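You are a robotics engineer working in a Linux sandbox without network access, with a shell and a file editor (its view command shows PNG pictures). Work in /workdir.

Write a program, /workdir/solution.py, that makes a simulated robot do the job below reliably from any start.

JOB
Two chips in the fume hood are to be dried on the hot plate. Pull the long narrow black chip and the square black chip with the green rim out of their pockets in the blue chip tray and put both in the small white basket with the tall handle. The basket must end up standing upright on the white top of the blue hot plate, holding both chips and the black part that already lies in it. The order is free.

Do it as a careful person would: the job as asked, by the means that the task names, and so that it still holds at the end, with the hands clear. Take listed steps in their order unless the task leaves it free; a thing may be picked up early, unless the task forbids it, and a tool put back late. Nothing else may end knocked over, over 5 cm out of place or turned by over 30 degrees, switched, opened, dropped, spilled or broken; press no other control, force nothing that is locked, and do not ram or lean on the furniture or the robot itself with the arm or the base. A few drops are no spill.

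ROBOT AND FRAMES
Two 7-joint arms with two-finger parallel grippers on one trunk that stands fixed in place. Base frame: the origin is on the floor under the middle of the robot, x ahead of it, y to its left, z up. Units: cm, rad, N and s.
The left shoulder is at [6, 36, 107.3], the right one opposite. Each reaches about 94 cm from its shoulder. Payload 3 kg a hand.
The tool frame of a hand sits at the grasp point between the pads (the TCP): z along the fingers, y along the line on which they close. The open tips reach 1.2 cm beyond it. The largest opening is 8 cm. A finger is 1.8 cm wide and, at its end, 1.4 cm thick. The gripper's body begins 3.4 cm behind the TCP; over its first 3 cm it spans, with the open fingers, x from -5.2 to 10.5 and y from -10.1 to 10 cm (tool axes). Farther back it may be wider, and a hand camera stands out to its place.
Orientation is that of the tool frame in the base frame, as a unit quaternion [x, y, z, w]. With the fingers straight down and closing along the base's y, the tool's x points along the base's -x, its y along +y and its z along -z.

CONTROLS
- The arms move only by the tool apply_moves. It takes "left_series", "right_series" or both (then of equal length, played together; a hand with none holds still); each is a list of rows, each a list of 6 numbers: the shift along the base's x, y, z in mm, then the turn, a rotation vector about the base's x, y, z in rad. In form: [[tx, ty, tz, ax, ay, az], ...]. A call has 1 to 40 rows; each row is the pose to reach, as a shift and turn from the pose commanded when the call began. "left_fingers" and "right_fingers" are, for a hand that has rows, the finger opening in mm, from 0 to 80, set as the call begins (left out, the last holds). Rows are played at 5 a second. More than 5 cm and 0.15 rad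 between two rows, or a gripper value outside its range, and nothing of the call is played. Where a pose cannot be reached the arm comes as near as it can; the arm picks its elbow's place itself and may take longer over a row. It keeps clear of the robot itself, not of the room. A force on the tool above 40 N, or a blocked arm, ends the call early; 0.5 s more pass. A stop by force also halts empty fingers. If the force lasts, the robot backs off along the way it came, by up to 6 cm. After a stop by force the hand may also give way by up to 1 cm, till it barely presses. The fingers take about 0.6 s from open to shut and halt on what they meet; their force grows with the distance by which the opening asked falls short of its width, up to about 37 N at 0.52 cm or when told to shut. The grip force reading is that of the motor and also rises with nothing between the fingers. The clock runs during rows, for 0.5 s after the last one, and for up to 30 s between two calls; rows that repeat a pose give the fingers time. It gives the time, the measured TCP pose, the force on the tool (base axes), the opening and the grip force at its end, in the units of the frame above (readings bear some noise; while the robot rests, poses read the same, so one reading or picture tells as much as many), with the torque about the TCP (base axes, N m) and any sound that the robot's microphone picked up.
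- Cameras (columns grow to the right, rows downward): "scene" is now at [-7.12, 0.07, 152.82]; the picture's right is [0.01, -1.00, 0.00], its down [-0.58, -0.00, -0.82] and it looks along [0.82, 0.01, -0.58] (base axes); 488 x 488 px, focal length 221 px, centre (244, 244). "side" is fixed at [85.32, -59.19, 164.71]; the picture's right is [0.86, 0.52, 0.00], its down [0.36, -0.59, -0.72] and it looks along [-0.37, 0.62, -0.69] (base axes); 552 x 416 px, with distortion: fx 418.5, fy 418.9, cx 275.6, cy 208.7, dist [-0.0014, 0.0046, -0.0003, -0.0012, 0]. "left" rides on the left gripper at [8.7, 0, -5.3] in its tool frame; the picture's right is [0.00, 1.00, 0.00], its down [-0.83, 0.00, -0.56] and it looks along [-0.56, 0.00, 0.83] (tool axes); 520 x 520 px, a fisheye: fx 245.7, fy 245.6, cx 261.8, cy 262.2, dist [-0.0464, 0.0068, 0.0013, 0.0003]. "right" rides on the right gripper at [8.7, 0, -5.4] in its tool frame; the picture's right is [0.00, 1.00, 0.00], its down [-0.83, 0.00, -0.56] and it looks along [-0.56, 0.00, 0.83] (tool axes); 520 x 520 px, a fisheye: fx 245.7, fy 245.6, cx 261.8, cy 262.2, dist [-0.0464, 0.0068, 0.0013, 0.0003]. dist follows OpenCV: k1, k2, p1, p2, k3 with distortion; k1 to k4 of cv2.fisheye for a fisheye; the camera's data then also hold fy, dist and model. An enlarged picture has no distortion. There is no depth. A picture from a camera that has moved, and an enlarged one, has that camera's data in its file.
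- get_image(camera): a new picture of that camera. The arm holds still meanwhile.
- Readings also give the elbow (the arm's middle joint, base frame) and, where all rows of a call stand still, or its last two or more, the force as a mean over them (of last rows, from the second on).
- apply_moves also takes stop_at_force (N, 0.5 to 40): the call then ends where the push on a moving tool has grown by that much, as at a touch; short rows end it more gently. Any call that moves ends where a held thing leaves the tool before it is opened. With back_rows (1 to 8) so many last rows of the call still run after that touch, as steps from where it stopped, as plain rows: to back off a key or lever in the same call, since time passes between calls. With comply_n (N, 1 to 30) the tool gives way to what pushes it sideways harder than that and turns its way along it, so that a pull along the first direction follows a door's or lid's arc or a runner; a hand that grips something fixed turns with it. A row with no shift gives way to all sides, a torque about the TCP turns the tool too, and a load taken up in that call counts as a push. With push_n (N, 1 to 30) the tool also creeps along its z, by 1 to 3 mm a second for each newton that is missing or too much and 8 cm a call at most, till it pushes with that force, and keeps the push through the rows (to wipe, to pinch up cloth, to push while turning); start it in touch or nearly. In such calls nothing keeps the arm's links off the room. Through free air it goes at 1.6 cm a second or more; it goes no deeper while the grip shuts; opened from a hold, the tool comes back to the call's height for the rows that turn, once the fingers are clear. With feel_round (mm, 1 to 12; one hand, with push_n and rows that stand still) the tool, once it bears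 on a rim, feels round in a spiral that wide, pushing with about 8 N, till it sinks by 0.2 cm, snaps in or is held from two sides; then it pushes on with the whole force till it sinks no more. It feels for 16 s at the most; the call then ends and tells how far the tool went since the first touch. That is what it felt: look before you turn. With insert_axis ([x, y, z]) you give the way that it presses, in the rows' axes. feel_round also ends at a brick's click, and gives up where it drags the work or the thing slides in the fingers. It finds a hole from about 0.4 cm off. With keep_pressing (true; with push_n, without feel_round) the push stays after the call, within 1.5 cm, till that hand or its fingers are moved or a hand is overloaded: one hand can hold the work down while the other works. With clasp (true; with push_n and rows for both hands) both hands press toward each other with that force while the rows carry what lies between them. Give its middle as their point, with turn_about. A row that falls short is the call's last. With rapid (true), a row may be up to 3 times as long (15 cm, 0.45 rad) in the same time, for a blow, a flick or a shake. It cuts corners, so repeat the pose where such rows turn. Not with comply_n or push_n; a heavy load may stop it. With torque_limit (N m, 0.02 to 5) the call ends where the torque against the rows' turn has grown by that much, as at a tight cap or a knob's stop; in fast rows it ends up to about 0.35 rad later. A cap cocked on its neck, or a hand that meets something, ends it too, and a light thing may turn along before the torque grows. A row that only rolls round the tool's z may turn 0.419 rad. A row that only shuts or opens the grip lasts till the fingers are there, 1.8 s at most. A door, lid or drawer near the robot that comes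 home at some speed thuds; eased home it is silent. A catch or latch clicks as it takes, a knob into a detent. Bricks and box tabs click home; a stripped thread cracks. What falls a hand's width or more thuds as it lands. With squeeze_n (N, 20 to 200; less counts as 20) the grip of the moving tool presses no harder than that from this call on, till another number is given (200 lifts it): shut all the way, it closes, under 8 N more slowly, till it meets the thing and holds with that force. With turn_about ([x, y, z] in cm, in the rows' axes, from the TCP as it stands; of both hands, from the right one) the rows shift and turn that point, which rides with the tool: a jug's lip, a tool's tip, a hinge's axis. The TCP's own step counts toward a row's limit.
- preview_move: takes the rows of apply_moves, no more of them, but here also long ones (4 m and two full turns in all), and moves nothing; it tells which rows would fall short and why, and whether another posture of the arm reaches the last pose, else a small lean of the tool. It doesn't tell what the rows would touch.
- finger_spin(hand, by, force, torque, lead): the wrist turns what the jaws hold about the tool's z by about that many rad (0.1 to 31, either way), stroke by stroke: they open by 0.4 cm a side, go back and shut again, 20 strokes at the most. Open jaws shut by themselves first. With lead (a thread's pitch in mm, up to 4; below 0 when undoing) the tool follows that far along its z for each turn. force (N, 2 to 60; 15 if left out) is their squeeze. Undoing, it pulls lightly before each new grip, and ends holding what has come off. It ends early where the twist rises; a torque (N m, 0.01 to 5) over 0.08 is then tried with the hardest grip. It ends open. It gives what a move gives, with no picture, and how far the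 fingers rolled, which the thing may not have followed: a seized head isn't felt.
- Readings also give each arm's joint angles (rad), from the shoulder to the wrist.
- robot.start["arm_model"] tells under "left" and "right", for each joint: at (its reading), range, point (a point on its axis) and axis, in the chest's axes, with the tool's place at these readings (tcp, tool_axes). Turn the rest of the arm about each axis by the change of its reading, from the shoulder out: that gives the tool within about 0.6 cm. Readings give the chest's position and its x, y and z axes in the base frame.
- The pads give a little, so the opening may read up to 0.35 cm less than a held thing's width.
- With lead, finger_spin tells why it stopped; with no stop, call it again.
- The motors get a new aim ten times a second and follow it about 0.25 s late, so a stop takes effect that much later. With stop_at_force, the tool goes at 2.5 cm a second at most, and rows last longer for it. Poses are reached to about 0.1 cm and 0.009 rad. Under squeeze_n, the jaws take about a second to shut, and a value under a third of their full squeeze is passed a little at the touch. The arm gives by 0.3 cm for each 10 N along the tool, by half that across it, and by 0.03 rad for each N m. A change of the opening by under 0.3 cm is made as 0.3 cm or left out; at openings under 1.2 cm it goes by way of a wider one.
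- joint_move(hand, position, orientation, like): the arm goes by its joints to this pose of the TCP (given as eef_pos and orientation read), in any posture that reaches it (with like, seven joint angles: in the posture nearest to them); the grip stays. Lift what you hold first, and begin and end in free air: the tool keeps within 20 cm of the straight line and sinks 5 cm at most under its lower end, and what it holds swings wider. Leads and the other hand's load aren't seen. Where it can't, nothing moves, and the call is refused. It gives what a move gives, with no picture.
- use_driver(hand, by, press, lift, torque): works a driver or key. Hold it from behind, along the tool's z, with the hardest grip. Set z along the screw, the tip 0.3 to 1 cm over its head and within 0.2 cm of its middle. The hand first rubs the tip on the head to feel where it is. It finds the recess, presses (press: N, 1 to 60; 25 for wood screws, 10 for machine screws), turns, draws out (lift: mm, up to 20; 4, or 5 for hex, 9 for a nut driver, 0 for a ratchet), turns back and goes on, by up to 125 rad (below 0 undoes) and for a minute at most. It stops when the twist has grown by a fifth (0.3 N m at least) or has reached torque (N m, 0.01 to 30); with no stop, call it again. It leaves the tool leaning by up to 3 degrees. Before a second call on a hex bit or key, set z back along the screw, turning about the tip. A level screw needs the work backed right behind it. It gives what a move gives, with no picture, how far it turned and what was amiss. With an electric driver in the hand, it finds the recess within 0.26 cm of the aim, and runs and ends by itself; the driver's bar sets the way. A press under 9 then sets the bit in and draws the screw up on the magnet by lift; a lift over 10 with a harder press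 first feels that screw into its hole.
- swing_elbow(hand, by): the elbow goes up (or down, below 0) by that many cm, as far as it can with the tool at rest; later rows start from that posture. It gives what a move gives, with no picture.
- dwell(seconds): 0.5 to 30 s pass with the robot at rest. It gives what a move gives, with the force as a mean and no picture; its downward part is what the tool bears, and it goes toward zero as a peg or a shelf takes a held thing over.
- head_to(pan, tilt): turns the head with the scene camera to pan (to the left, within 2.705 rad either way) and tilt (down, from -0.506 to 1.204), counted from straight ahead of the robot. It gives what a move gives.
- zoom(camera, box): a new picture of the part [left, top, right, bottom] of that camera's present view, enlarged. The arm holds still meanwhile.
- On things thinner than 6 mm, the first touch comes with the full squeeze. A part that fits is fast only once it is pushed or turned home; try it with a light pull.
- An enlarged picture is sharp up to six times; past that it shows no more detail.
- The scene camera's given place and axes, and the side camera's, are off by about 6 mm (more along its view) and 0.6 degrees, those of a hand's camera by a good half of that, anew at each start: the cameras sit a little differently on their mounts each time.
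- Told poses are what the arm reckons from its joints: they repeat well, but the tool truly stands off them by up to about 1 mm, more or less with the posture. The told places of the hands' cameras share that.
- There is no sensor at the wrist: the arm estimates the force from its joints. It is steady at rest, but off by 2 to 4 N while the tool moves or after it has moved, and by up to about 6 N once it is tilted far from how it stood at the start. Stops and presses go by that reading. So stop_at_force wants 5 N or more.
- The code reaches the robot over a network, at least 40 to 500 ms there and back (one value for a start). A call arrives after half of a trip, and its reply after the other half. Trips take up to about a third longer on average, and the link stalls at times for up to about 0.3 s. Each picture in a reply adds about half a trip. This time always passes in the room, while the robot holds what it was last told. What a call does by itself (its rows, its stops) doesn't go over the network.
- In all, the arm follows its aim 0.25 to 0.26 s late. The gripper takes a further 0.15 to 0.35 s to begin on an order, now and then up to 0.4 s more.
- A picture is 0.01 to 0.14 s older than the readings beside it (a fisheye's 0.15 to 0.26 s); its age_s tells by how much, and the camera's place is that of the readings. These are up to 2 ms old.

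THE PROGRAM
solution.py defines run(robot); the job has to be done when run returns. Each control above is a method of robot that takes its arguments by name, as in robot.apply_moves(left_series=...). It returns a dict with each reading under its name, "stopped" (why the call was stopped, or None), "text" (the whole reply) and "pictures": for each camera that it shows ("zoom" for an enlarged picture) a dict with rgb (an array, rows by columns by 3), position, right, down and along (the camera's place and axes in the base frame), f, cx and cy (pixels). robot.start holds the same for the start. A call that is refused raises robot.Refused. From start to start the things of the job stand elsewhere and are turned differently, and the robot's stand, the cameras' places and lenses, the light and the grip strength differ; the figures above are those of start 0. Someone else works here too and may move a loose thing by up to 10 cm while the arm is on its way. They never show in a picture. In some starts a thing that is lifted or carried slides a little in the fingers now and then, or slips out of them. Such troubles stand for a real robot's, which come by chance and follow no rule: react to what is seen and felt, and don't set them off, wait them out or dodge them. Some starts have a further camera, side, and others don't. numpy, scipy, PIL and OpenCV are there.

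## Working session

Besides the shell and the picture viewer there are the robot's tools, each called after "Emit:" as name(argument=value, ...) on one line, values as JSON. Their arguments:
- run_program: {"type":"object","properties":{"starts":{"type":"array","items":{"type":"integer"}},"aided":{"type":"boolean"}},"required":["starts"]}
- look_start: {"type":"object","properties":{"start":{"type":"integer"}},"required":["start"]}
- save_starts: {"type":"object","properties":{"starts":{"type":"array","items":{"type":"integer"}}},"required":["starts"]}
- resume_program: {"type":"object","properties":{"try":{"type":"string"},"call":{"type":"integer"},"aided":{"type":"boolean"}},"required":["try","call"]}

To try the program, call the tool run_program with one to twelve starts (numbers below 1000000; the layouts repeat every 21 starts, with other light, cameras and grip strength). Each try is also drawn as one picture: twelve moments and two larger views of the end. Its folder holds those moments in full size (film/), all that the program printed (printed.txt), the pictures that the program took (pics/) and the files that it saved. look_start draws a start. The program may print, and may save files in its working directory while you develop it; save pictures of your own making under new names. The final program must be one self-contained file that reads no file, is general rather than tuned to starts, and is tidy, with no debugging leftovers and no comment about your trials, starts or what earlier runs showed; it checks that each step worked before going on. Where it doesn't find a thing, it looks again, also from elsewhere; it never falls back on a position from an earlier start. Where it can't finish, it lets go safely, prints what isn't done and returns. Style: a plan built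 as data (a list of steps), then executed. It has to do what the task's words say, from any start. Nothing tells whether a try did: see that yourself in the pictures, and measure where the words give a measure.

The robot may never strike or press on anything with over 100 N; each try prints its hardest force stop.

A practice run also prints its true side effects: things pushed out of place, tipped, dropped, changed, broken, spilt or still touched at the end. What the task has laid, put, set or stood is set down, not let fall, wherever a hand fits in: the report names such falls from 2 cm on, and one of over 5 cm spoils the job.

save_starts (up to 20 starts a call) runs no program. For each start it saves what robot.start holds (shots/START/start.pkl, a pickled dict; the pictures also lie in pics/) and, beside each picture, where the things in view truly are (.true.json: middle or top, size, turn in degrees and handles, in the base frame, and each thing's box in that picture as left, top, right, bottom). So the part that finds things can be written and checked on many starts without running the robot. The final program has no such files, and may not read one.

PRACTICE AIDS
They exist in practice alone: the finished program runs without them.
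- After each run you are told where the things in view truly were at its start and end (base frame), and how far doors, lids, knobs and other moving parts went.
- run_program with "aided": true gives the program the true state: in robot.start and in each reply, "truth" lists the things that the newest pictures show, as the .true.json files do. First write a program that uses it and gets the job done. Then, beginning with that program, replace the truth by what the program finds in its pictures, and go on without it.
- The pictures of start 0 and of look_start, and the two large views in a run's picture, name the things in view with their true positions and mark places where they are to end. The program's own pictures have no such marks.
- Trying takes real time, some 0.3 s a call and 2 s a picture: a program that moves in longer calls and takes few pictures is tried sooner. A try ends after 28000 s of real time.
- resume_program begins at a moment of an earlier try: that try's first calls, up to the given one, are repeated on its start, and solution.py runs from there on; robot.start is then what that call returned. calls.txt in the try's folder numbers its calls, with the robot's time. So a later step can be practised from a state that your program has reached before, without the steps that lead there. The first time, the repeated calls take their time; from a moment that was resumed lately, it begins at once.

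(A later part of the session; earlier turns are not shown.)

```bash
cd /workdir && cat src/h_job.py
```

```text
# ---------------------------------------------------------------- the job

class Job:
    """The robot at work: what it knows, and the things it can do."""

    def __init__(self, robot):
        link = Link(robot)
        self.arms = {hand: Arm(link, hand) for hand in HANDS}
        self.cameras = {hand: HandCamera(arm) for hand, arm in self.arms.items()}
        for hand, camera in self.cameras.items():
            camera.calibrate(robot.start["pictures"][hand])
        self.head = HeadCamera(link)
        self.planner = Planner({hand: arm.model for hand, arm in self.arms.items()})
        self.scene, self.route = None, None
        self.references = itertools.cycle((SQUARE, LONG, SQUARE, BASKET))
        # The narrow opening keeps a finger on the pocket's wall if the chip has come to lie against it.
        self.pinch_slacks = itertools.cycle((0.7, 0.35, 0.9, 0.4))
        self.last_places = {}   # where each thing was last seen or held
        self.sightings = {}     # what only a hand's camera has seen
        self.searched = []      # where a hand's camera has looked for what is missing
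        self.laid = set()       # the chips that were let go inside the basket
        self.least_readiness = 0.3

    # -- getting about

    def go(self, hand, joints, pose):
        """Travels to a pose.  While the fingers are wide open, each new place serves the camera's calibration."""
        arm, camera = self.arms[hand], self.cameras[hand]
        if self.scene is None:
            arm.back_out()
        else:
            arm.travel(joints, pose, self.scene.room_for_travel(arm.model.side))
        if arm.opening > 7.9:
            camera.calibrate(camera.picture())

    def begin(self, route):
        """Brings the route's hand to its first pose."""
        if route is None:
            raise Setback("neither arm has a free way for this")
        self.route = route
        self.go(route.hand, route.joints, route.path[0])
        return self.arms[route.hand]

    def recover(self):
        """After a setback: frees the hand that was at work."""
        route, self.route = self.route, None
        if route is not None:
            self.planner.failed.append(route)
            with suppress(Setback):
                self.arms[route.hand].let_go()

    # -- looking

    def survey(self):
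        """Takes both arms out of the way and finds everything anew."""
        self.route = None
        for hand, arm in self.arms.items():
            if not arm.resting:
                self.go(hand, arm.rest_joints, arm.rest_pose)
        self.scene = self.head.survey()
        self.scene.stands = {**self.sightings, **self.scene.stands}
        self.last_places.update(self.scene.stands)

    def align_head(self):
        name = next(self.references)
        seen = self.scene.stand(name)
        self.scene.doubt = 2.5
        arm = self.begin(self.planner.inspect(self.scene, seen))
        true = self.cameras[arm.hand].measure(name, seen, self.scene, 6)
        if true is None:
            raise Setback(f"the {arm.hand} hand's camera does not find the {name}")
        self.survey()
        if apart(self.scene.stand(name), seen) > 0.7:
            raise Setback(f"the {name} has been moved")
        level = RIM_HEIGHT * (name == BASKET) * UP
        self.head.align(seen[:3] + level, true[:3] + level)

    @property
    def missing(self):
        return [name for name in (BASKET, SQUARE, LONG) if name not in {*self.scene.stands, *self.laid}]

    def search(self):
        """Looks with a hand's camera at the likeliest place that is not yet searched."""
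        spots = [self.last_places[name] for name in (*self.missing, TRAY, BASKET) if name in self.last_places]
        spots += self.planner.free_spots(self.scene, 30)
        for x, y, *_ in spots:
            if all(apart((x, y), other) > 14 for other in self.searched):
                self.searched.append((x, y))
                arm = self.begin(self.planner.inspect(self.scene, (x, y, BENCH_Z)))
                for name in self.missing:
                    found = self.cameras[arm.hand].measure(name, np.array([x, y, LEVELS[name], 0]), self.scene, 14)
                    if found is not None:
                        self.sightings[name] = self.scene.stands[name] = found
                return
        raise Setback("there is no place left to look at")

    def remeasure(self, arm, name):
        """The thing's exact stand, which must be about the expected one."""
        expected = self.scene.stands[name]
        self.sightings.pop(name, None)
        self.searched.clear()
        found = self.cameras[arm.hand].measure(name, expected, self.scene, 3)
        if found is not None:
            found[3] = expected[3] + wrap(found[3] - expected[3], SHAPES[name].period)
        if found is None or apart(found, expected) > 2.2 or abs(found[3] - expected[3]) > 20:
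            raise Setback(f"the {name} is not where it was")
        return found

    def check_unmoved(self, arm, name):
        if self.head.sees_elsewhere(name, self.scene.stands[name], arm):
            raise Setback(f"the {name} has been moved")

    @staticmethod
    def check_hold(arm, name, width):
        if not width - 0.4 < arm.opening < width + 0.3:
            raise Setback(f"the fingers do not hold the {name}")

    # -- the chips

    @staticmethod
    def stand_fingers(arm, hover, low, press):
        """Lowers the open fingers beside a chip till they stand on the tray or the bench."""
        arm.move(hover)
        if not arm.touch_down(low, 0.8, press):
            raise Setback("the fingers feel nothing beside the chip")

    def prop_up(self, arm, grip, chip, heading):
        """The square chip stands only a millimetre proud of its pocket.  It is pinched with
        the pads' corners and laid with one end on the pocket's wall.  Gives its new stand."""
        hover, low = pinch_path(chip, heading)
        self.stand_fingers(arm, hover, low, 0.4)
        pinch = arm.pose
        arm.grip(20)
        self.check_hold(arm, SQUARE, grip.width)
        arm.move(shifted(pinch, up=0.65), 0.3)
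        arm.move(shifted(pinch, up=0.5, ahead=PROP_SHIFT), 0.4)
        self.check_hold(arm, SQUARE, grip.width)
        arm.move(shifted(arm.pose, up=0.05), 0.4, opening=grip.width + 0.9)
        arm.move(shifted(arm.pose, up=1.5), 0.8)
        return np.array([*placed([*chip[:3], heading], [(PROP_SHIFT, 0, 0)])[0], chip[3]])

    def take_chip(self, arm, grip, heading):
        """Grips the chip with the finger tips just clear of the tray's ribs, and lifts it."""
        name = grip.name
        on_tray = self.scene.covers(TRAY, self.scene.stands[name])
        in_pocket = name == SQUARE and (on_tray or TRAY not in self.scene.stands)
        arm.open(grip.width + (next(self.pinch_slacks) if in_pocket else 1.4))
        chip = self.remeasure(arm, name)
        heading += chip[3] - self.scene.stands[name][3]
        if in_pocket:
            chip = self.prop_up(arm, grip, chip, heading)
        hover, low, lifted = pick_path(grip, chip, heading)
        self.stand_fingers(arm, hover, low, -0.05)
        tips = POCKET_Z + arm.pose[2] - low[2]
        if name == LONG and on_tray and tips < RIB_Z - 0.12:
            arm.move(shifted(arm.pose, up=RIB_Z + 0.05 - tips))
        arm.grip(20)
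        self.check_hold(arm, name, grip.width)
        arm.move(shifted(arm.pose, up=1.2), 0.3)
        arm.move(lifted, 1.2)
        self.check_hold(arm, name, grip.width)

    def lay_chip(self, arm, grip, heading):
        """Lowers the chip into the basket till it touches or the fingers fit no further, and lets go."""
        name, basket = grip.name, self.remeasure(arm, BASKET)
        _, hover, inside, _, clear = lay_path(grip, basket, heading + basket[3] - self.scene.stands[BASKET][3])
        arm.move(hover, 1.5)
        self.check_hold(arm, name, grip.width)
        self.laid.add(name)
        arm.touch_down(inside, 0.0, -0.05)
        if arm.holding and arm.pose[2] > inside[2] + 1.6:
            self.laid.discard(name)
            raise Setback(f"the {name} does not go into the basket")
        arm.open(grip.width + 0.5)
        arm.move(hover, 0.8)
        arm.move(clear)

    def load(self, name):
        route = self.planner.load(self.scene, name)
        arm, grip = self.begin(route), route.choice[0]
        self.take_chip(arm, grip, route.path[0, 3])
        self.laid.discard(name)
        self.check_unmoved(arm, BASKET)
        for pose in route.path[-7:-4]:
            try:
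                arm.move(pose, 2.0)
            finally:
                self.last_places[name] = arm.pose
        self.lay_chip(arm, grip, route.path[-1, 3])

    def chip_inside(self, name):
        return name in self.laid and name not in self.scene.stands

    # -- the basket

    def carry(self, route):
        """Takes the basket by its handle and sets it down at the route's goal."""
        arm = self.begin(route)
        goal, side, tilt, swing = route.choice
        width = 2.4 if side % 180 == 0 else 0.9
        arm.open(width + 3.5)
        basket = self.remeasure(arm, BASKET)
        path = np.array(carry_path(basket, goal, side, tilt, swing - basket[3] + self.scene.stands[BASKET][3]))
        path[:, 3] += 360 * np.round((route.path[0, 3] - path[0, 3]) / 360)
        near, grip, lifted, between, raised, above, end, off, clear = path[1:]
        arm.move(near, 1.5)
        arm.move(grip, 1.0)
        arm.grip(200)
        self.check_hold(arm, BASKET, width)
        try:
            arm.move(lifted, 0.6)
            arm.move(between, 1.8)
            if goal[2] == PLATE_Z:
                self.check_unmoved(arm, PLATE)
            arm.move(raised, 1.8)
            arm.move(above, 1.8)
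            if not arm.touch_down(end, 1.0):
                raise Setback("the basket finds nothing to stand on")
        except Setback:
            if not arm.holding:
                self.scene = self.scene.with_stand(BASKET, self.dropped_stand(arm, side))
            raise
        arm.open(width + 3.5)
        self.scene = self.scene.with_stand(BASKET, goal)
        arm.move(off, 1.2)
        arm.move(clear)

    def dropped_stand(self, arm, side):
        """Where the basket stands if it has slipped straight down out of the hand."""
        yaw = arm.pose[3] - side
        x, y, _ = arm.pose[:3] - yawed(yaw) @ TAB
        return x, y, PLATE_Z if self.scene.covers(PLATE, (x, y)) else BENCH_Z, yaw

    def basket_ready(self):
        if BASKET not in self.scene.stands or self.basket_on_plate() and not self.scene.loose_chips:
            return True
        return self.planner.readiness(self.scene) > self.least_readiness

    def restand_basket(self):
        self.least_readiness = 0.0
        self.carry(self.planner.restand(self.scene, self.planner.readiness(self.scene)))

    def deliver_basket(self):
        self.carry(self.planner.deliver(self.scene))

    def basket_on_plate(self):
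        basket, plate = self.scene.stands.get(BASKET), self.scene.stands[PLATE]
        return basket is not None and basket[2] == PLATE_Z and np.abs(basket[:2] - plate[:2]).max() < 4.0


@dataclass(frozen=True)
class Step:
    title: str
    is_done: Callable[[Job], bool]
    act: Callable[[Job], None]
    attempts: int
    asked_for: bool = True


PLAN = [
    Step("check the head's camera against a hand's", lambda job: job.head.aligned, Job.align_head, 4, False),
    Step("look closer for what is missing", lambda job: not job.missing, Job.search, 8, False),
    Step("stand the basket within easy reach", Job.basket_ready, Job.restand_basket, 6, False),
    Step("lay the long chip in the basket", lambda job: job.chip_inside(LONG), lambda job: job.load(LONG), 7),
    Step("lay the square chip in the basket", lambda job: job.chip_inside(SQUARE), lambda job: job.load(SQUARE), 8),
    Step("stand the basket on the hot plate", Job.basket_on_plate, Job.deliver_basket, 6),
]


def run(robot):
    """Looks, carries out the first step of the plan that is not done, and looks again."""
    job, attempts, failed_looks = Job(robot), Counter(), 0
    while failed_looks < 5:
        step = None
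        try:
            job.survey()
            step = next((step for step in PLAN if attempts[step] < step.attempts and not step.is_done(job)), None)
            if step is None:
                break
            attempts[step] += 1
            print("Step:", step.title)
            step.act(job)
        except Setback as setback:
            print("Setback:", setback)
            failed_looks += step is None
            job.recover()
    undone = [step.title for step in PLAN if step.asked_for and not (job.scene and step.is_done(job))]
    print("Not done: " + "; ".join(undone) if undone else "Done: the basket stands on the hot plate with both chips.")
```

```bash
cd /workdir && cat src/b_arm.py src/d_vision.py
```

```text
# ---------------------------------------------------------------- the arm as a model

# Balls (x, y, z, radius) in tool axes that cover the hand, its cameras and the wrist.
HAND_BALLS = np.array(
    [(0, y, -5.2, 2.1) for y in np.linspace(-8.4, 8.4, 9)]
    + [(0, y, -8.6, 2.6) for y in np.linspace(-8.0, 8.0, 7)]
    + [(-3.9, 0, -5.5, 1.9), (-3.9, 0, -7.4, 1.9), (4.0, 0, -8.6, 1.2), (6.3, 0, -7.6, 1.2),
       (9.1, 0, -6.5, 2.2), (0, 6.5, -13, 2.6), (0, -6.5, -13, 2.6)]
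    + [(0, 0, z, 4.6) for z in (-14, -18, -22, -25.5)]
    + [(0, y, z, 1.1) for y in (-3.2, 3.2) for z in (0.1, -2.0)])


class ArmModel:
    """Kinematics for many postures at once; follows rows as the controller does."""

    def __init__(self, hand, reading):
        model = reading["arm_model"][hand]
        chest = np.array(reading["chest position"], float)
        self.side = 1.0 if hand == "left" else -1.0
        self.at, self.range = np.array(model["at"]), np.array(model["range"])
        self.points = np.array(model["point"]) + chest
        self.axes = np.array(model["axis"])
        self.axes /= np.linalg.norm(self.axes, axis=1, keepdims=True)
        self.tcp = np.array(model["tcp"]) + chest
        self.tool = Rotation.from_matrix(np.array(model["tool_axes"]).T).as_matrix()
        self.shoulder = self.points[0]

    def forward(self, joints):
        """Joint points and axes, TCP and tool axes for joints (n, 7)."""
        turns = turn(self.axes, joints - self.at)
        rotation, shift = np.tile(np.eye(3), (len(joints), 1, 1)), np.zeros((len(joints), 3))
        points, axes = [], []
        for i, (point, axis) in enumerate(zip(self.points, self.axes)):
            points.append(rotation @ point + shift)
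            axes.append(rotation @ axis)
            rotation = rotation @ turns[:, i]
            shift = points[-1] - rotation @ point
        return np.stack(points, 1), np.stack(axes, 1), rotation @ self.tcp + shift, rotation @ self.tool

    def solve(self, joints, poses, rounds=3):
        """Least-motion steps towards poses; gives the joints and the miss (cm)."""
        wanted = tool_axes(poses)
        for _ in range(rounds):
            points, axes, tcp, tool = self.forward(joints)
            twist = np.cross(tool, wanted, axis=1).sum(2) / 2
            error = np.hstack([(poses[:, :3] - tcp) / 100, twist])
            jacobian = np.concatenate([np.cross(axes, tcp[:, None] - points) / 100, axes], 2)
            square = jacobian.transpose(0, 2, 1) @ jacobian + 2e-5 * np.eye(6)
            step = (jacobian @ np.linalg.solve(square, error[..., None]))[..., 0]
            joints = joints + step * (0.35 / np.maximum(np.abs(step).max(1, keepdims=True), 0.35))
        return joints, 100 * np.linalg.norm(error, axis=1)

    def balls(self, joints):
        """Centres (n, m, 3) and radii (m) of balls that cover the arm and the hand."""
        points, axes, tcp, tool = self.forward(joints)
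        elbow, wrist = points[:, 3], points[:, 4]
        forearm, bulge = -self.side * axes[:, 4], -self.side * axes[:, 5]
        arm = [(points[:, 2], 6.5), (elbow + 5 * axes[:, 3], 6.5), (elbow - 5 * axes[:, 3], 6.5)]
        arm += [(wrist - back * forearm, 6.0) for back in range(0, 33, 4)]
        arm += [(wrist - back * forearm + out * bulge, 5.2) for back, out in ((0, 7.5), (6, 7), (12, 5), (18, 3))]
        hand = tcp[:, None] + HAND_BALLS[:, :3] @ tool.transpose(0, 2, 1)
        centres = np.concatenate([np.stack([c for c, _ in arm], 1), hand], 1)
        return centres, np.concatenate([[r for _, r in arm], HAND_BALLS[:, 3]])

    def margins(self, joints, obstacles):
        """The room that postures leave to the joints' limits and to each obstacle: 1 is ample, 0 too little."""
        centres, radii = self.balls(joints)
        to_limits = np.minimum(joints - self.range[:, 0], self.range[:, 1] - joints).min(1)
        ease = (np.minimum(to_limits, joints[:, 3] - 0.6) - 0.08) / 0.25
        return np.minimum(np.stack([ease] + [box.clearance(centres, radii) for box in obstacles], 1), 1)

    def guesses(self, poses):
        """Rough postures (n, 6, 7) for poses (n, 5), with the elbow swung in and out."""
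        bearing = -self.side * np.arctan2(poses[:, 1] - self.shoulder[1], poses[:, 0] - self.shoulder[0])
        roll = bearing + self.side * np.radians(wrap(poses[:, 3]))
        swing = np.linspace(-0.7, 1.3, 6)
        columns = (bearing[:, None] - 0.8 * swing, 0.3 + 0.3 * np.abs(swing), swing, 1.8, -0.4 * swing, 0.9,
                   roll[:, None])
        return np.stack(np.broadcast_arrays(*columns), -1)

    def follow(self, joints, paths, obstacles):
        """The margins of paths (n, k, 5) driven from joints; obstacles[i] holds for leg i."""
        joints, margin = np.array(joints, float), np.ones(len(paths))
        for leg, boxes in enumerate(obstacles):
            start, way = paths[:, leg], paths[:, leg + 1] - paths[:, leg]
            counts = np.maximum(np.abs(way[:, :3]).max(1) / 3, np.abs(way[:, 3:]).max(1) / 10).astype(int) + 1
            for i in range(1, counts.max() + 1):
                on = np.flatnonzero((margin > 0) & (counts >= i))
                if len(on):
                    joints[on], miss = self.solve(joints[on], start[on] + way[on] * i / counts[on, None])
                    room = np.where(miss < 0.5, self.margins(joints[on], boxes).min(1), -1)
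                    margin[on] = np.minimum(margin[on], room)
        return margin

    def enter(self, paths, obstacles):
        """For each path, the best posture to begin it in, and its margin from there."""
        firsts, which = np.unique(paths[:, 0], axis=0, return_inverse=True)
        guesses = self.guesses(firsts)
        count = guesses.shape[1]
        joints, miss = self.solve(guesses.reshape(-1, 7), np.repeat(firsts, count, 0), 12)
        margin = np.where(miss < 0.1, self.margins(joints, obstacles[0]).min(1), -1)
        margin = margin.reshape(-1, count)[which.ravel()]
        joints = joints.reshape(-1, count, 7)[which.ravel()]
        path, guess = np.nonzero(margin > 0)
        if len(path):
            driven = self.follow(joints[path, guess], paths[path], obstacles)
            margin[path, guess] = np.minimum(margin[path, guess], driven)
        best = (margin - 0.02 * np.abs(np.arange(count) - 2)).argmax(1)
        return joints[np.arange(len(paths)), best], margin[np.arange(len(paths)), best]

    def passage(self, start, goal, obstacles, random):
        """A free way by the joints, as postures at short intervals, or None.  The straight way
        is bent away from the obstacles; near its ends it may be as tight as they are."""
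        coarse, fine = (np.maximum(1 - np.abs(np.linspace(0, 5, n)[:, None] - np.arange(6)), 0) for n in (41, 161))
        lacking = np.maximum(0.3 - self.margins(np.array([start, goal]), obstacles), 0)

        def cost(inner):
            way = np.vstack([start, inner.reshape(-1, 7), goal])
            nudged = (coarse @ way)[:, None] + 0.004 * np.eye(8, 7)
            margins = self.margins(nudged.reshape(-1, 7), obstacles).reshape(len(coarse), 8, -1)
            tightness = (np.maximum(0.8 - margins - (coarse[:, [0, -1]] @ lacking)[:, None], 0) ** 2).sum(2)
            slope, hops = coarse.T @ (tightness[:, :7] - tightness[:, 7:]) / 0.004, np.diff(way, axis=0)
            return tightness[:, 7].sum() + (hops ** 2).sum(), (slope[1:-1] - 2 * np.diff(hops, axis=0)).ravel()

        best, widest = None, 0.0
        for spread in (0.0, 0.3, 0.3, 0.5, 0.5, 0.7, 0.7):
            way = np.linspace(start, goal, 6)
            bent = (way[1:-1] + spread * random.normal(size=7)).ravel()
            way[1:-1].flat = optimize.minimize(cost, bent, jac=True, method="L-BFGS-B", options={"maxfun": 80}).x
            margin = (self.margins(fine @ way, obstacles) + fine[:, [0, -1]] @ lacking).min()
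            if margin > widest:
                best, widest = way, margin
            if widest > 0.28 - spread / 4:
                break
        if best is None:
            return None
        return [posture for a, b in itertools.pairwise(best)
                for posture in np.linspace(a, b, int(np.abs(b - a).max() / 0.8) + 2)[1:]]


class Obstacle:
    """Something to be missed by least cm, and better by ample cm."""
    least, ample = 0.0, 2.0

    def distance(self, points):
        raise NotImplementedError

    def clearance(self, centres, radii):
        return ((self.distance(centres) - radii).min(1) - self.least) / (self.ample - self.least)


@dataclass
class Box(Obstacle):
    low: tuple
    high: tuple
    least: float = 1.0
    ample: float = 4.0
    stand: tuple = (0.0, 0.0, 0.0, 0.0)

    def distance(self, points):
        return box_distance((points - self.stand[:3]) @ yawed(self.stand[3]), self.low, self.high)


class Clutter(Obstacle):
    """Things as tall as glassware on the marked cells of a grid on the bench."""

    def __init__(self, marked, origin, step):
        self.origin, self.step, self.top = np.array(origin[:2]), step, BENCH_Z + 14
        self.gaps = ndimage.distance_transform_edt(~marked) * step if marked.any() else np.full(marked.shape, 99.0)

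    def distance(self, points):
        cells = (points[..., :2] - self.origin) / self.step
        nearest = np.clip(cells, 0, np.array(self.gaps.shape) - 1)
        beyond = np.linalg.norm(cells - nearest, axis=-1) * self.step
        level = np.hypot(ndimage.map_coordinates(self.gaps, np.moveaxis(nearest, -1, 0), order=1), beyond)
        return np.hypot(level, np.maximum(points[..., 2] - self.top, 0))


# ---------------------------------------------------------------- pictures

def ramp(values, zero, one):
    return np.clip((values - zero) / (one - zero), 0, 1)


def blur(image, sigma):
    return cv2.GaussianBlur(image, (0, 0), sigma)


def grid(low, high, step, z):
    """Points (rows along x, columns along y, 3) of a level rectangle."""
    x, y = np.meshgrid(np.arange(low[0], high[0], step), np.arange(low[1], high[1], step), indexing="ij")
    return np.stack([x, y, np.full_like(x, z)], -1)


class View:
    """A picture that is read at points in space, in colours relative to the bench's."""

    def __init__(self, picture, shift=(0, 0, 0), twist=(0, 0, 0)):
        self.picture = picture
        self.position = np.array(picture["position"], float) + shift
        self.axes = Rotation.from_rotvec(twist).apply([picture["right"], picture["down"], picture["along"]])
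        self.rgb = np.array(picture["rgb"], np.float32)
        if picture.get("model") == "fisheye":
            rows, columns = np.indices(self.rgb.shape[:2])
            self.rgb[np.hypot(columns - picture["cx"], rows - picture["cy"]) > 0.47 * len(rows)] = np.nan
        self.features = {}

    def project(self, points):
        camera = self.picture
        local = (np.asarray(points, float) - self.position) @ self.axes.T
        depth = np.maximum(local[..., 2], 1e-3)
        if camera.get("model") == "fisheye":
            radius = np.maximum(np.hypot(local[..., 0], local[..., 1]), 1e-6)
            angle = np.arctan2(radius, depth)
            scale = angle * np.polyval([*camera["dist"][::-1], 1], angle ** 2) / radius
        else:
            scale = 1 / depth
        focal = np.array([camera["f"], camera.get("fy", camera["f"])])
        return local[..., :2] * scale[..., None] * focal + [camera["cx"], camera["cy"]]

    def sample(self, image, points):
        """The image's values at points (n, m, 3); NaN where it shows nothing of them."""
        pixels = np.clip(self.project(points), -9, 9999).astype(np.float32)
        return cv2.remap(image, pixels, None, cv2.INTER_LINEAR, borderValue=(np.nan,) * 4)

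    def read(self, feature, points):
        return self.sample(self.features[feature], points)

    def hide(self, points, border=2):
        """Blanks the convex thing with these corners."""
        hull = cv2.convexHull(np.clip(self.project(points), -9999, 9999).astype(np.int32))
        mask = cv2.fillConvexPoly(np.zeros(self.rgb.shape[:2], np.uint8), hull, 1)
        mask = cv2.polylines(mask, [hull], True, 1, 2 * border + 1) > 0
        for image in (self.rgb, *self.features.values()):
            image[mask] = np.nan

    def bench_colour(self, low, high):
        """The colour of the yellowest bright share of what shows in this part of the bench."""
        colours = self.sample(self.rgb, grid(low, high, 0.5, BENCH_Z)).reshape(-1, 3)
        colours = colours[np.nan_to_num(colours[:, 1]) > 70]
        if len(colours) < 200:
            raise Setback("the picture shows too little of the bench")
        tint = colours[:, 2] / (colours[:, 0] + colours[:, 1])
        return np.median(colours[tint < np.percentile(tint, 20) * 1.12], 0)

    def balance(self, bench_colour):
        """Works out the features by which things are told from the bench."""
        red, green, blue = np.moveaxis(np.log((self.rgb + 8) / (bench_colour + 8)), 2, 0)
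        bluish = blur(blue - (red + green) / 2, 0.7)
        self.features = {
            "bluish": bluish,
            "edgy": np.sqrt(blur((blur(red, 0.8) - blur(red, 2.0)) ** 2, 2.0)),
            "blue": ramp(bluish, 0.45, 0.8),
            "light": ramp(blue, -0.3, 0.6),
            "dark": ramp(np.maximum(red, blue), -0.4, -1.0),
            "green": ramp(blur(green - np.maximum(red, blue), 0.7), 0.0, 0.25),
            "white": ramp(bluish, 0.08, 0.17) * ramp(bluish, 0.7, 0.5) * ramp(red, -0.7, -0.4),
        }
        return self


# ---------------------------------------------------------------- finding things

def outline(length, width, z):
    """Points round a level rectangle."""
    spacing = (length + width) / 24
    xs = np.linspace(-length / 2, length / 2, round(length / spacing) + 1)
    ys = np.linspace(-width / 2, width / 2, round(width / spacing) + 1)
    return np.array([(x, y, z) for x in xs for y in ys if x in (xs[0], xs[-1]) or y in (ys[0], ys[-1])])


def outlines(length, width, z, offsets):
    return np.concatenate([outline(length + 2 * offset, width + 2 * offset, z) for offset in offsets])


@dataclass
class Shape:
    """How a thing looks: each part adds the weighted mean of a feature at its points."""
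    parts: list
    period: float
    step: float
    certain: float

    def score(self, view, stands):
        total = np.zeros(len(stands))
        for feature, weight, points in self.parts:
            values = view.read(feature, placed(stands, points))
            seen = np.isfinite(values)
            total += weight * np.nansum(values, 1) / np.maximum(seen.sum(1), 1)
            total -= np.maximum(0.7 - seen.mean(1), 0) * 3
        return total

    def refine(self, view, stand):
        moves = np.array(list(itertools.product((-1, 0, 1), (-1, 0, 1), (0,), (-1, 0, 1))))
        for size in (1, 1, 1, 0.5, 0.5, 0.25, 0.25, 0.12):
            stands = stand + moves * size * [self.step, self.step, 0, 3]
            scores = self.score(view, stands)
            stand = stands[scores.argmax()]
        return scores.max(), stand

    def search(self, view, low, high, z, count=3):
        """The best (score, stand) on the level z within a rectangle, best first."""
        reach = max(np.linalg.norm(points[:, :2], axis=1).max() for _, _, points in self.parts)
        pad = int(reach / self.step) + 1
        floor = grid(np.subtract(low[:2], pad * self.step), np.add(high[:2], pad * self.step), self.step, z)
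        yaws = np.arange(0, self.period, 7.5)
        maps = np.zeros((len(yaws), *floor.shape[:2]), np.float32)
        for feature, level in {(feature, points[0, 2]) for feature, _, points in self.parts}:
            plane = view.read(feature, floor + level * UP)
            plane = blur(np.nan_to_num(plane), 0.8)
            for total, yaw in zip(maps, yaws):
                kernel = np.zeros((2 * pad + 1, 2 * pad + 1), np.float32)
                for _, weight, points in (p for p in self.parts if (p[0], p[2][0, 2]) == (feature, level)):
                    cells = np.round(points @ yawed(-yaw) / self.step).astype(int) + pad
                    np.add.at(kernel, (cells[:, 0], cells[:, 1]), weight / len(points))
                total += cv2.filter2D(plane, -1, kernel)
        floor, maps = floor[pad:-pad, pad:-pad], maps[:, pad:-pad, pad:-pad]
        best, found = maps.max(0), []
        for _ in range(count):
            i, j = np.unravel_index(best.argmax(), best.shape)
            found.append(self.refine(view, np.array([*floor[i, j], yaws[maps[:, i, j].argmax()]])))
            best[np.linalg.norm(floor - floor[i, j], axis=2) < reach] = -9
        return sorted(found, key=lambda entry: -entry[0])


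SHAPES = {
    PLATE: Shape([("white", 1, outlines(18.6, 18.6, 0, (-0.5, -1.2, -2.5))),
                  ("white", -1, outlines(18.6, 18.6, 0, (0.5, 1.2, 2.0)))], 90, 0.4, 0.5),
    BASKET: Shape([("light", 1, outline(6.7, 6.7, RIM_HEIGHT)),
                   ("light", -1, outlines(6.7, 6.7, RIM_HEIGHT, (-0.45, 0.45))),
                   ("white", 0.2, outline(6.7, 6.7, RIM_HEIGHT)),
                   ("dark", 0.2, outlines(2.4, 2.4, 2.0, (0, -0.6)))], 90, 0.2, 0.45),
    TRAY: Shape([("blue", 1, outlines(11, 16, 0.5, (-0.4, -1.2, -3.0))),
                 ("blue", -1, outlines(11, 16, 0.5, (0.5, 1.2)))], 180, 0.4, 0.45),
    SQUARE: Shape([("dark", 1, outlines(3.35, 3.35, 0.25, (-0.15, -0.4, -0.9))),
                   ("dark", -1, outlines(3.35, 3.35, 0.25, (0.15, 0.4))),
                   ("dark", -0.6, outline(5.5, 5.5, 0.25)),
                   ("green", 0.5, outline(3.1, 3.1, 0.25))], 90, 0.15, 0.75),
    LONG: Shape([("dark", 1, outlines(3.7, 1.4, 0.6, (-0.1, -0.3, -0.5))),
                 ("dark", -0.7, outlines(3.7, 1.4, 0.6, (0.2, 0.45, 0.7))),
                 ("dark", -0.7, outline(6.0, 4.0, 0.6)),
                 ("dark", -0.4, corners((-2.4, -0.3, 0.6), (2.4, 0.3, 0.6)))], 180, 0.15, 0.5),
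}


def handle_side(view, stand):
    """The basket's stand with its yaw at the side over which the handle shows."""
    stands = stand + np.outer([0, 90, 180, 270], [0, 0, 0, 1])
    stick = placed(stands, [(TAB[0], 0, z) for z in np.arange(5.0, 15.1, 0.5)])
    across = np.cross(stick - view.position, UP)
    across *= np.where(stick[..., 2:] - stand[2] > 12.2, 1.7, 0.8) / np.linalg.norm(across, axis=2, keepdims=True)
    contrast = 0
    for feature, weight in (("bluish", 2), ("light", 1)):
        middle, left, right = (view.read(feature, stick + side * across) for side in (0, 1, -1))
        ridge = np.maximum(np.minimum(middle - left, middle - right), np.minimum(left - middle, right - middle) / 2)
        contrast = contrast + weight * np.nan_to_num(np.clip(ridge, 0, 0.2)).mean(1)
    stands[:, 3] = wrap(stands[:, 3])
    return stands[contrast.argmax()]
```

```bash
cd /workdir && cat src/e_scene.py src/f_plan.py src/g_eyes.py
```

```text
# ---------------------------------------------------------------- what stands where

BODIES = {      # boxes (low, high) round each thing's stand
    BASKET: [((-3.5, -3.5, 0), (3.5, 3.5, 3.7)), ((2.8, -1.2, 0), (3.7, 1.2, 15.5))],
    PLATE: [((-14, -10, BENCH_Z - PLATE_Z), (10, 10, 0))],
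    TRAY: [((-5.5, -8, 0), (5.5, 8, 0.7))],
    SQUARE: [((-1.75, -1.75, 0), (1.75, 1.75, 0.4))],
    LONG: [((-1.85, -0.7, 0), (1.85, 0.7, 1.0))],
}


@dataclass
class Scene:
    """The bench's corners, the things that were found, and whatever else stands there."""
    near: np.ndarray
    far: np.ndarray
    stands: dict = field(default_factory=dict)
    clutter: Clutter = None
    doubt: float = 0.0      # how far off all these places may be

    @property
    def loose_chips(self):
        return [name for name in (SQUARE, LONG) if name in self.stands]

    def stand(self, name):
        if name not in self.stands:
            raise Setback(f"the {name} is not to be seen")
        return self.stands[name]

    def with_stand(self, name, stand):
        return replace(self, stands={**self.stands, name: np.asarray(stand, float)})

    def boxes(self, names, least=0.3, ample=2.5):
        return [Box(*box, least + self.doubt, ample + self.doubt, self.stands[name])
                for name in names if name in self.stands for box in BODIES[name]]

    def covers(self, name, point, grow=0.0):
        """Whether the point lies above or below the thing."""
        return any(box.distance(np.array([*point[:2], box.stand[2]])) <= grow for box in self.boxes([name]))

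    def standing(self):
        """The tall things on the bench, but for the basket."""
        return self.boxes([PLATE]) + [self.clutter]

    def lying(self):
        return self.boxes([TRAY, SQUARE, LONG], 0, 0.6)

    def room(self, side):
        """The hood with what stands in it, the robot's body and its other, resting arm."""
        front, right, left, big = self.near[0], self.near[1], self.far[1], 500
        other = sorted((-26 * side, -big * side))
        return self.standing() + [
            Box((front - 4.5 - self.doubt, -big, SASH_Z), (front + 6.5 + self.doubt, big, big)),
            Box((front - 6, -big, 0), (big, big, BENCH_Z), -0.3, 0.1),
            Box((front - 5, left, 0), (big, big, big), 2 + self.doubt, 4.5 + self.doubt),
            Box((front - 5, -big, 0), (big, right, big), 2 + self.doubt, 4.5 + self.doubt),
            Box((-22, -11, 0), (2, 11, 165), 0, 2),
            Box((-8, -46, 0), (14, 46, 112), 0, 4),
            Box((-40, other[0], 0), (30, other[1], 150), 0, 2)]

    def room_for_travel(self, side):
        """The same with the basket, and with wider berths for moves by the joints."""
        above_bench = Box((self.near[0] - 8, -500, 0), (500, 500, BENCH_Z), 5, 9)
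        return self.room(side) + self.boxes([BASKET, PLATE], 2, 6) + [above_bench]


def hide_thing(view, name, stand, grow=0.0, border=1):
    for low, high in BODIES[name]:
        view.hide(placed(stand, corners(np.subtract(low, grow), np.add(high, grow))), border)


def bench_corners(view):
    """The near right and far left corners of the largest even, bench-coloured stretch."""
    floor = grid((20, -110), (135, 90), 0.5, BENCH_Z)
    bluish = blur(np.nan_to_num(view.read("bluish", floor), nan=1), 1.0)
    plain = ndimage.binary_opening((bluish < 0.14) & (np.hypot(*np.gradient(bluish)) < 0.012), iterations=2)
    labels, count = ndimage.label(plain)
    if count == 0:
        raise Setback("the bench is not to be seen")
    points = floor[labels == np.bincount(labels[plain]).argmax()][:, :2]
    return np.percentile(points, 0.3, axis=0) - 1.5, np.percentile(points, 99.7, axis=0) + 1.5


def find_clutter(view, scene):
    """All else on the bench that shows edges and is no stain."""
    for name, stand in scene.stands.items():
        hide_thing(view, name, stand, 0.5, 5)
    step = 0.4
    floor = grid(scene.near + 5, scene.far - 6, step, BENCH_Z)
    stains = ndimage.binary_dilation(view.read("bluish", floor) < -0.07, iterations=2)
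    edges = ndimage.binary_opening((view.read("edgy", floor) > 0.016) & ~stains, iterations=3)
    labels, count = ndimage.label(ndimage.binary_closing(edges, np.ones((3, 3)), 3))
    large = (np.bincount(labels.ravel()) * step ** 2 > 25) & (np.arange(count + 1) > 0)
    return Clutter(ndimage.binary_opening(large[labels], iterations=5), floor[0, 0], step)


# ---------------------------------------------------------------- choosing how to move

CHIP_SIZES = {SQUARE: (3.45, 3.45), LONG: (3.7, 1.4)}
LAY_HEIGHT = 3.3       # of a chip above the basket's underside, when it is let go
LAY_TILT = 40.0
PINCH_TILT = 25.0
PROP_SHIFT = 1.7       # brings the square chip's end, but not its middle, over its pocket's wall


@dataclass(frozen=True)
class ChipGrip:
    """How a chip is held.  It is taken off centre, so that it juts out downwards when
    the hand is tilted further and reaches deeper into the basket than the fingers do."""
    name: str
    turn: float     # the hand's heading, counted from the chip's yaw
    tilt: float

    @property
    def width(self):
        length, breadth = CHIP_SIZES[self.name]
        return length if self.turn % 180 else breadth

    @property
    def held_point(self):
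        """The middle of the chip's underside, in tool axes."""
        behind_corners = 0.28 if self.name == SQUARE else -0.27
        return PAD_CORNER + behind_corners * turn([0, 1, 0], np.radians(self.tilt))[:, 0]

    def awkwardness(self, scene):
        """A cost for holding the long chip by its ends, and for a finger that would land on something higher."""
        chip = scene.stands[self.name]
        tips = placed(chip + [0, 0, 0, self.turn], outline(2.4, self.width + 4.2, 0) + [0.8, 0, 0])
        higher = set(scene.loose_chips) - {self.name} | (set() if scene.covers(TRAY, chip) else {TRAY})
        in_the_way = any(box.distance(tips).min() < 0 for box in scene.boxes(higher))
        return 0.5 * (self.width > 3.6) + 1.0 * in_the_way


@dataclass
class Route:
    """A choice that works: the hand, the posture to begin in, the poses, and how good it is."""
    hand: str
    joints: np.ndarray
    choice: tuple
    path: np.ndarray
    margin: float
    worth: float    # the margin less the choice's costs


def pinch_path(chip, heading):
    """Hover, and the pads' corners level with the chip's underside."""
    pinch = make_pose(chip, heading, PINCH_TILT, PAD_CORNER)
    return [shifted(pinch, up=2), pinch]


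def pick_path(grip, chip, heading):
    """Hover, finger tips level with the chip's underside, lifted."""
    low = make_pose(chip, heading, grip.tilt, grip.held_point)
    return [shifted(low, up=2), low, shifted(low, up=5)]


def lay_path(grip, basket, heading):
    """Look, hover, chip inside the basket, hover, look."""
    inside = make_pose(basket[:3] + LAY_HEIGHT * UP, heading, LAY_TILT, grip.held_point)
    look = shifted(make_pose(basket, heading, 25), up=15, ahead=-4)
    return [look, shifted(inside, up=4), inside, shifted(inside, up=4), look]


def load_path(chip, basket, grip, lay_turn, over):
    """The chip's whole trip; over tells whether it passes above the basket's handle."""
    heading = wrap(chip[3] + grip.turn)
    picking = pick_path(grip, chip, heading)
    look = shifted(picking[1], up=9, ahead=4)
    if grip.name == SQUARE:
        picking = pinch_path(chip, heading) + [shifted(pose, ahead=PROP_SHIFT) for pose in picking]
    laying = lay_path(grip, basket, wrap(basket[3] + lay_turn))
    level = basket[2] + (19.5 if over else 12)
    return [look, *picking, at_height(picking[-1], level), at_height(laying[0], max(level, laying[0][2])), *laying]


def carry_path(basket, goal, side, tilt, heading_turn):
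    """Look, near, grip, lifted, on the way, raised, above the goal, set down, off, clear."""
    grip = make_pose(placed(basket, [TAB])[0], wrap(basket[3] + side), tilt)
    end = make_pose(placed(goal, [TAB])[0], grip[3] + heading_turn, tilt)
    low, high = grip[2] + 2.5, max(grip[2], end[2]) + 2.5
    length = max(apart(basket, goal), 1)
    rising = np.clip(1 - 26 / length, 0, 1) if goal[2] > basket[2] + 1 else 1
    between = grip + rising * (end - grip)
    clear = 4.5 + tilt / 14
    return [shifted(grip, up=clear, ahead=-3 - tilt / 12), shifted(grip, back=3.5), grip, at_height(grip, low),
            at_height(between, low), at_height(between, high), at_height(end, high), end,
            shifted(end, back=3.5), shifted(end, up=clear, ahead=-3)]


class Planner:
    """Tries choices on the arm models and gives the best that keeps clear of everything."""

    def __init__(self, models):
        self.models = models
        self.failed = []    # routes that went wrong; others are preferred to their like

    def best(self, scene, choices, paths, legs, costs, limits=1.0, rival=None):
        """legs[i] lists what leg i must miss besides the room."""
        paths, found = np.array(paths), rival
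        for hand, model in self.models.items():
            room = scene.room(model.side)
            joints, margins = model.enter(paths, [room + extra for extra in legs])
            margins = np.minimum(margins, limits)
            values = np.where(margins > 0, margins - costs, -np.inf)
            values -= 0.002 * np.linalg.norm(paths[:, 0, :3] - model.shoulder, axis=1)
            for route in self.failed:
                values -= 0.3 * (route.hand == hand) * (np.linalg.norm(joints - route.joints, axis=1) < 0.6)
            i = values.argmax()
            if values[i] > (found.worth if found else -np.inf):
                found = Route(hand, joints[i], choices[i], paths[i], margins[i], values[i])
        return found

    def load(self, scene, name):
        """The best route for a chip into the basket, or None."""
        chip, basket = scene.stand(name), scene.stand(BASKET)
        found = None
        for tilt in (0, PINCH_TILT):
            grips = {grip: grip.awkwardness(scene) for grip in (ChipGrip(name, 90 * i, tilt) for i in range(4))}
            choices = list(itertools.product(grips, (0, -20, 20, -40, 40), (False, True)))
            paths = np.array([load_path(chip, basket, *choice) for choice in choices])
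            costs = np.array([grips[grip] + (lay / 60) ** 2 + 0.2 * over for grip, lay, over in choices])
            costs += np.abs(paths[:, 0, 3] - paths[:, -1, 3]) / 1000 + tilt / 100
            legs = [scene.boxes([BASKET])] * (paths.shape[1] - 5) + [scene.lying()] * 4
            found = self.best(scene, choices, paths, legs, costs, rival=found)
            if found is not None and found.margin > 0.3 and found.worth > -0.3:
                break
        return found

    def carry(self, scene, goals, goal_costs):
        """The best route for the basket to one of these stands, or None."""
        basket = scene.stands[BASKET]
        choices, costs = [], []
        for (goal, cost), side, tilt in itertools.product(zip(goals, goal_costs), (0, 90, 180, 270), (0, 20, 35, 50)):
            heading = wrap(basket[3] + side)
            swing = wrap(goal[3] + side) - heading
            choices.append((goal, side, tilt, swing))
            costs.append(cost + abs(swing) / 900 + abs(tilt - 20) / 300 + 0.05 * (side % 180 == 0))
        paths = np.array([carry_path(basket, *choice) for choice in choices])
        part = np.linspace(0, 1, 16)[:, None]
        tabs = np.concatenate([paths[:, i, None] + part * (paths[:, i + 1] - paths[:, i])[:, None] for i in (3, 5)], 1)
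        middles = tabs[..., :3] - yawed(basket[3] + tabs[..., 3] - paths[:, 2, None, 3]) @ TAB
        from_plate = np.where(middles[..., 2] > PLATE_Z + 1, 9, scene.boxes([PLATE])[0].distance(middles) - 5)
        from_clutter = scene.clutter.distance(middles)
        from_clutter -= np.minimum(from_clutter[:, :1] - 1.5, 5)
        limits = np.minimum(from_plate, from_clutter).min(1) / 1.5
        return self.best(scene, choices, paths, [scene.lying()] * 9, np.array(costs), limits)

    def inspect(self, scene, point):
        """The best route to a pose from which a hand's camera sees a point steeply and from close by."""
        choices = list(itertools.product((0, -40, 40), (0, 20, 40), (10, 30), (17, 23, 30)))
        paths, costs = [], []
        for heading, tilt, slant, distance in choices:
            eye = shifted(make_pose(point, heading, tilt + slant), back=distance)
            paths.append([make_pose(eye, heading, tilt, CAMERA)] * 2)
            costs.append((tilt + slant) / 80 + distance / 30 + abs(heading) / 400)
        return self.best(scene, choices, paths, [scene.boxes([BASKET], 1, 4)], np.array(costs))

    def deliver(self, scene):
        """The best route for the basket onto the hot plate, or None."""
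        plate, basket = scene.stand(PLATE), scene.stand(BASKET)
        goals = [np.array([*plate[:3], basket[3] + swing]) for swing in range(-90, 91, 30)]
        route = self.carry(scene, goals, np.zeros(len(goals)))
        if route is None or route.margin < 0.3:
            nearer = [goal - [2, 0, 0, 0] for goal in goals]
            route = self.carry(scene, goals + nearer, np.repeat([0, 0.1], len(goals)))
        return route

    def readiness(self, scene):
        """The margin with which the rest of the job can be done from where the basket stands."""
        margin = 1.0
        for name in scene.loose_chips:
            route = self.load(scene, name)
            if route is None:
                return 0.0
            margin = min(margin, route.margin)
        route = self.deliver(scene)
        return min(margin, max(route.margin if route else 0, 0.1 if scene.loose_chips else 0))

    @staticmethod
    def free_spots(scene, count):
        """Places for the basket on the bare bench, the handiest first."""
        spots = grid(scene.near + 9, np.minimum(scene.far - 9, (88, np.inf)), 2, BENCH_Z).reshape(-1, 3)
        spots = spots[np.min([box.distance(spots) for box in scene.standing()], 0) > 13]
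        spots = spots[np.min([box.distance(spots) for box in scene.lying()] + [spots[:, 2]], 0) > 7.5]
        wanted = [scene.stands[name][:3] for name in scene.loose_chips + [PLATE]]
        effort = np.mean([np.linalg.norm(spots - point, axis=1) for point in wanted], 0) + 0.5 * spots[:, 0]
        chosen = []
        for spot in spots[effort.argsort()]:
            if len(chosen) < count and all(apart(spot, other) > 7 for other in chosen):
                chosen.append(spot)
        return chosen

    def restand(self, scene, least):
        """A route that stands the basket readier than least, else one that turns it
        some way towards that; None if there is neither."""
        found, fallback = None, None
        for spot in self.free_spots(scene, 6 if least > 0 else 12):
            shoulders = [model.shoulder for model in self.models.values()]
            away = spot - min(shoulders, key=lambda shoulder: apart(shoulder, spot))
            facing = np.degrees(np.arctan2(away[1], away[0])) / 2
            for turns in ((0, -20, 20), (-40, 40), (-60, 60), (-90, 90, -120, 120, 150, -150)):
                goals = [np.array([*spot, facing + off]) for off in turns]
                route = self.carry(scene, goals, np.abs(turns) / 200)
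                if route is None:
                    continue
                gain = abs(wrap(scene.stands[BASKET][3] - facing)) - abs(wrap(route.choice[0][3] - facing))
                if gain > 25 and (fallback is None or route.margin + gain / 60 > fallback[0]):
                    fallback = route.margin + gain / 60, route
                margin = min(route.margin, self.readiness(scene.with_stand(BASKET, route.choice[0])))
                if margin > least:
                    found, least = route, margin
                if margin > 0.5:
                    return found
                if route.margin > 0.5:
                    break
        return found or (fallback[1] if fallback and least <= 0 else None)


# ---------------------------------------------------------------- the cameras

def find(view, name, low, high, z, leniency=1.0):
    """The stand of the thing within a rectangle on the level z, or None."""
    score, stand = SHAPES[name].search(view, low, high, z, 2)[0]
    if score < leniency * SHAPES[name].certain:
        return None
    return handle_side(view, stand) if name == BASKET else stand


def mounting_error(position, pairs, slack, precision):
    """The shift and twist of a camera that best explain pairs of points (as it saw them,
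    as they are); slack tells how large both usually are, in cm and rad."""
    rows, misses = [np.diag(1 / np.repeat(slack, 3))], [np.zeros(6)]
    for seen, true in pairs:
        ray = seen - position
        across = (np.eye(3) - np.outer(ray, ray) / (ray @ ray)) / precision
        rows.append(across @ np.hstack([np.eye(3), -np.cross(np.eye(3), ray)]))
        misses.append(across @ (true - seen))
    return np.split(np.linalg.lstsq(np.vstack(rows), np.hstack(misses), rcond=None)[0], 2)


class HeadCamera:
    """Surveys the bench.  Its mounting error is worked out from a thing whose place a
    hand's camera has measured too."""

    def __init__(self, link):
        self.link = link
        link.call("head_to", pan=0.0, tilt=0.65)
        self.whole = View(link.call("get_image", camera="scene")["pictures"]["scene"])
        self.shift, self.twist = np.zeros(3), np.zeros(3)
        self.aligned = False
        self.colour = None

    def enlarge(self, low, high):
        pixels = self.whole.project(corners(low, high))
        box = np.clip([*pixels.min(0), *pixels.max(0)], 0, len(self.whole.rgb)).astype(int).tolist()
        return View(self.link.call("zoom", camera="scene", box=box)["pictures"]["zoom"], self.shift, self.twist)

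    def align(self, seen, true):
        self.shift, self.twist = mounting_error(self.whole.position, [(seen, true)], (0.7, 0.011), 0.1)
        self.aligned = True

    def sees_elsewhere(self, name, stand, arm):
        """Whether a thing shows, past the arm, at another place than its stand."""
        view = self.enlarge(stand[:3] - [20, 20, 0], stand[:3] + [20, 20, 0]).balance(self.colour)
        centres, radii = arm.model.balls(arm.read("joint angles")[None])
        for centre, radius in zip(centres[0], radii):
            view.hide(corners(centre - 0.7 * radius, centre + 0.7 * radius))
        found = find(view, name, stand[:2] - 11, stand[:2] + 11, stand[2], 1.1)
        return found is not None and apart(found, stand) > 2.5

    def confirm(self, name, hints, scene):
        """Enlarges the likeliest places in turn, till one of them shows the thing."""
        for score, hint in sorted(hints, key=lambda entry: -entry[0]):
            if score < 0.2 or scene.covers(BASKET, hint):
                continue
            close = self.enlarge(hint[:3] - [8, 8, 0], hint[:3] + [8, 8, 16 * (name == BASKET)]).balance(self.colour)
            for other in {BASKET, SQUARE} & set(scene.stands):
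                hide_thing(close, other, scene.stands[other], 0.1)
            stand = find(close, name, hint[:2] - 3, hint[:2] + 3, hint[2])
            if stand is not None:
                return stand
        return None

    def survey(self):
        wide = self.enlarge((40, -62, BENCH_Z), (105, 55, BENCH_Z))
        self.colour = wide.bench_colour((55, -40), (100, 30))
        scene = Scene(*bench_corners(wide.balance(self.colour)))
        low, high = scene.near + 2, np.minimum(scene.far - 2, (105, np.inf))
        plate = find(wide, PLATE, low, high, PLATE_Z)
        if plate is None:
            raise Setback("the hot plate is not to be seen")
        scene.stands[PLATE] = plate = np.array([*plate[:3], wrap(plate[3], 90)])
        on_plate = {name: SHAPES[name].search(wide, plate[:2] - 8, plate[:2] + 8, PLATE_Z, 1)
                    for name in (BASKET, SQUARE, LONG)}
        hide_thing(wide, PLATE, plate, 1.0)
        tray = find(wide, TRAY, low, high, BENCH_Z)
        if tray is not None:
            scene.stands[TRAY] = tray
        for name, level in LEVELS.items():
            stand = self.confirm(name, on_plate[name] + SHAPES[name].search(wide, low, high, level), scene)
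            if stand is not None:
                scene.stands[name] = stand
                hide_thing(wide, name, stand, 0.8 if name == BASKET else 0.0, 0)
        scene.clutter = find_clutter(wide, scene)
        return scene


class HandCamera:
    """Measures things from close by.  Its mounting error is worked out from where it
    sees the pads of the open fingers."""

    PADS = np.array([(0.27, -4.39, 0.15), (0.27, 4.39, 0.15)])     # the middles of their outlines, in tool axes

    def __init__(self, arm):
        self.arm = arm
        self.shift, self.twist = np.zeros(3), np.zeros(3)
        self.brightest = 0.0

    def picture(self):
        return self.arm.link.call("get_image", camera=self.arm.hand)["pictures"][self.arm.hand]

    def calibrate(self, picture):
        """The pads are what is dark in all pictures so far."""
        view, tcp, axes = View(picture), self.arm.read("eef_pos"), self.arm.axes
        step = 0.05
        plane = grid((-3, -7.5), (3, 7.5), step, 0) @ turn([0, 1, 0], 1.0)
        grey, points = view.rgb.mean(2), tcp + plane @ axes.T
        self.brightest = np.fmax(self.brightest, grey / np.nanmedian(view.sample(grey, points)))
        dark = ndimage.binary_opening(view.sample(self.brightest, points) < 0.62, np.ones((9, 9)))
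        blobs = []
        for pad in self.PADS:
            labels, _ = ndimage.label(dark & (plane[..., 1] / pad[1] > 0.4))
            blobs.append(plane[labels == np.bincount(labels[labels > 0], minlength=1).argmax()])
        smaller, larger = sorted(len(blob) * step ** 2 for blob in blobs)
        if smaller > 1.8 and larger < min(5.0, 1.3 * smaller):
            pairs = [(blob.mean(0), pad) for blob, pad in zip(blobs, self.PADS)]
            shift, twist = mounting_error(np.array(CAMERA), pairs, (0.4, 0.006), 0.03)
            if np.linalg.norm(shift) < 1.6:
                self.shift, self.twist = shift, twist

    def look(self, around):
        """A view without the hand in it, balanced on the bench round a point."""
        view = View(self.picture(), self.arm.axes @ self.shift, self.arm.axes @ self.twist)
        half = self.arm.opening / 2
        parts = [((-2.1, -12, -4.5), (2.1, 12, -3.4))]
        for side in (-1, 1):
            parts += [((-0.9, side * (half - 0.2), -1), (0.9, side * (half + 1.5), TIP)),
                      ((-1.1, side * half, -3.4), (1.1, side * (half + 2.7), -1))]
        if self.arm.holding:
            parts.append(((-1.3, -half, 0.5), (3.3, half, 1.9)))
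        for low, high in parts:
            view.hide(self.arm.pose[:3] + corners(low, high) @ self.arm.axes.T)
        return view.balance(view.bench_colour(np.subtract(around[:2], (12, 30)), np.add(around[:2], 30)))

    def measure(self, name, stand, scene, reach):
        """The stand of a thing within reach of where it is expected, or None."""
        view = self.look(stand)
        if name in (SQUARE, LONG):
            for other in {BASKET, SQUARE} & set(scene.stands) - {name}:
                hide_thing(view, other, scene.stands[other], 0.1)
        if stand[2] < PLATE_Z:
            hide_thing(view, PLATE, scene.stands[PLATE])
        return find(view, name, stand[:2] - reach, stand[:2] + reach, stand[2], 0.75 if reach < 8 else 1.0)
```

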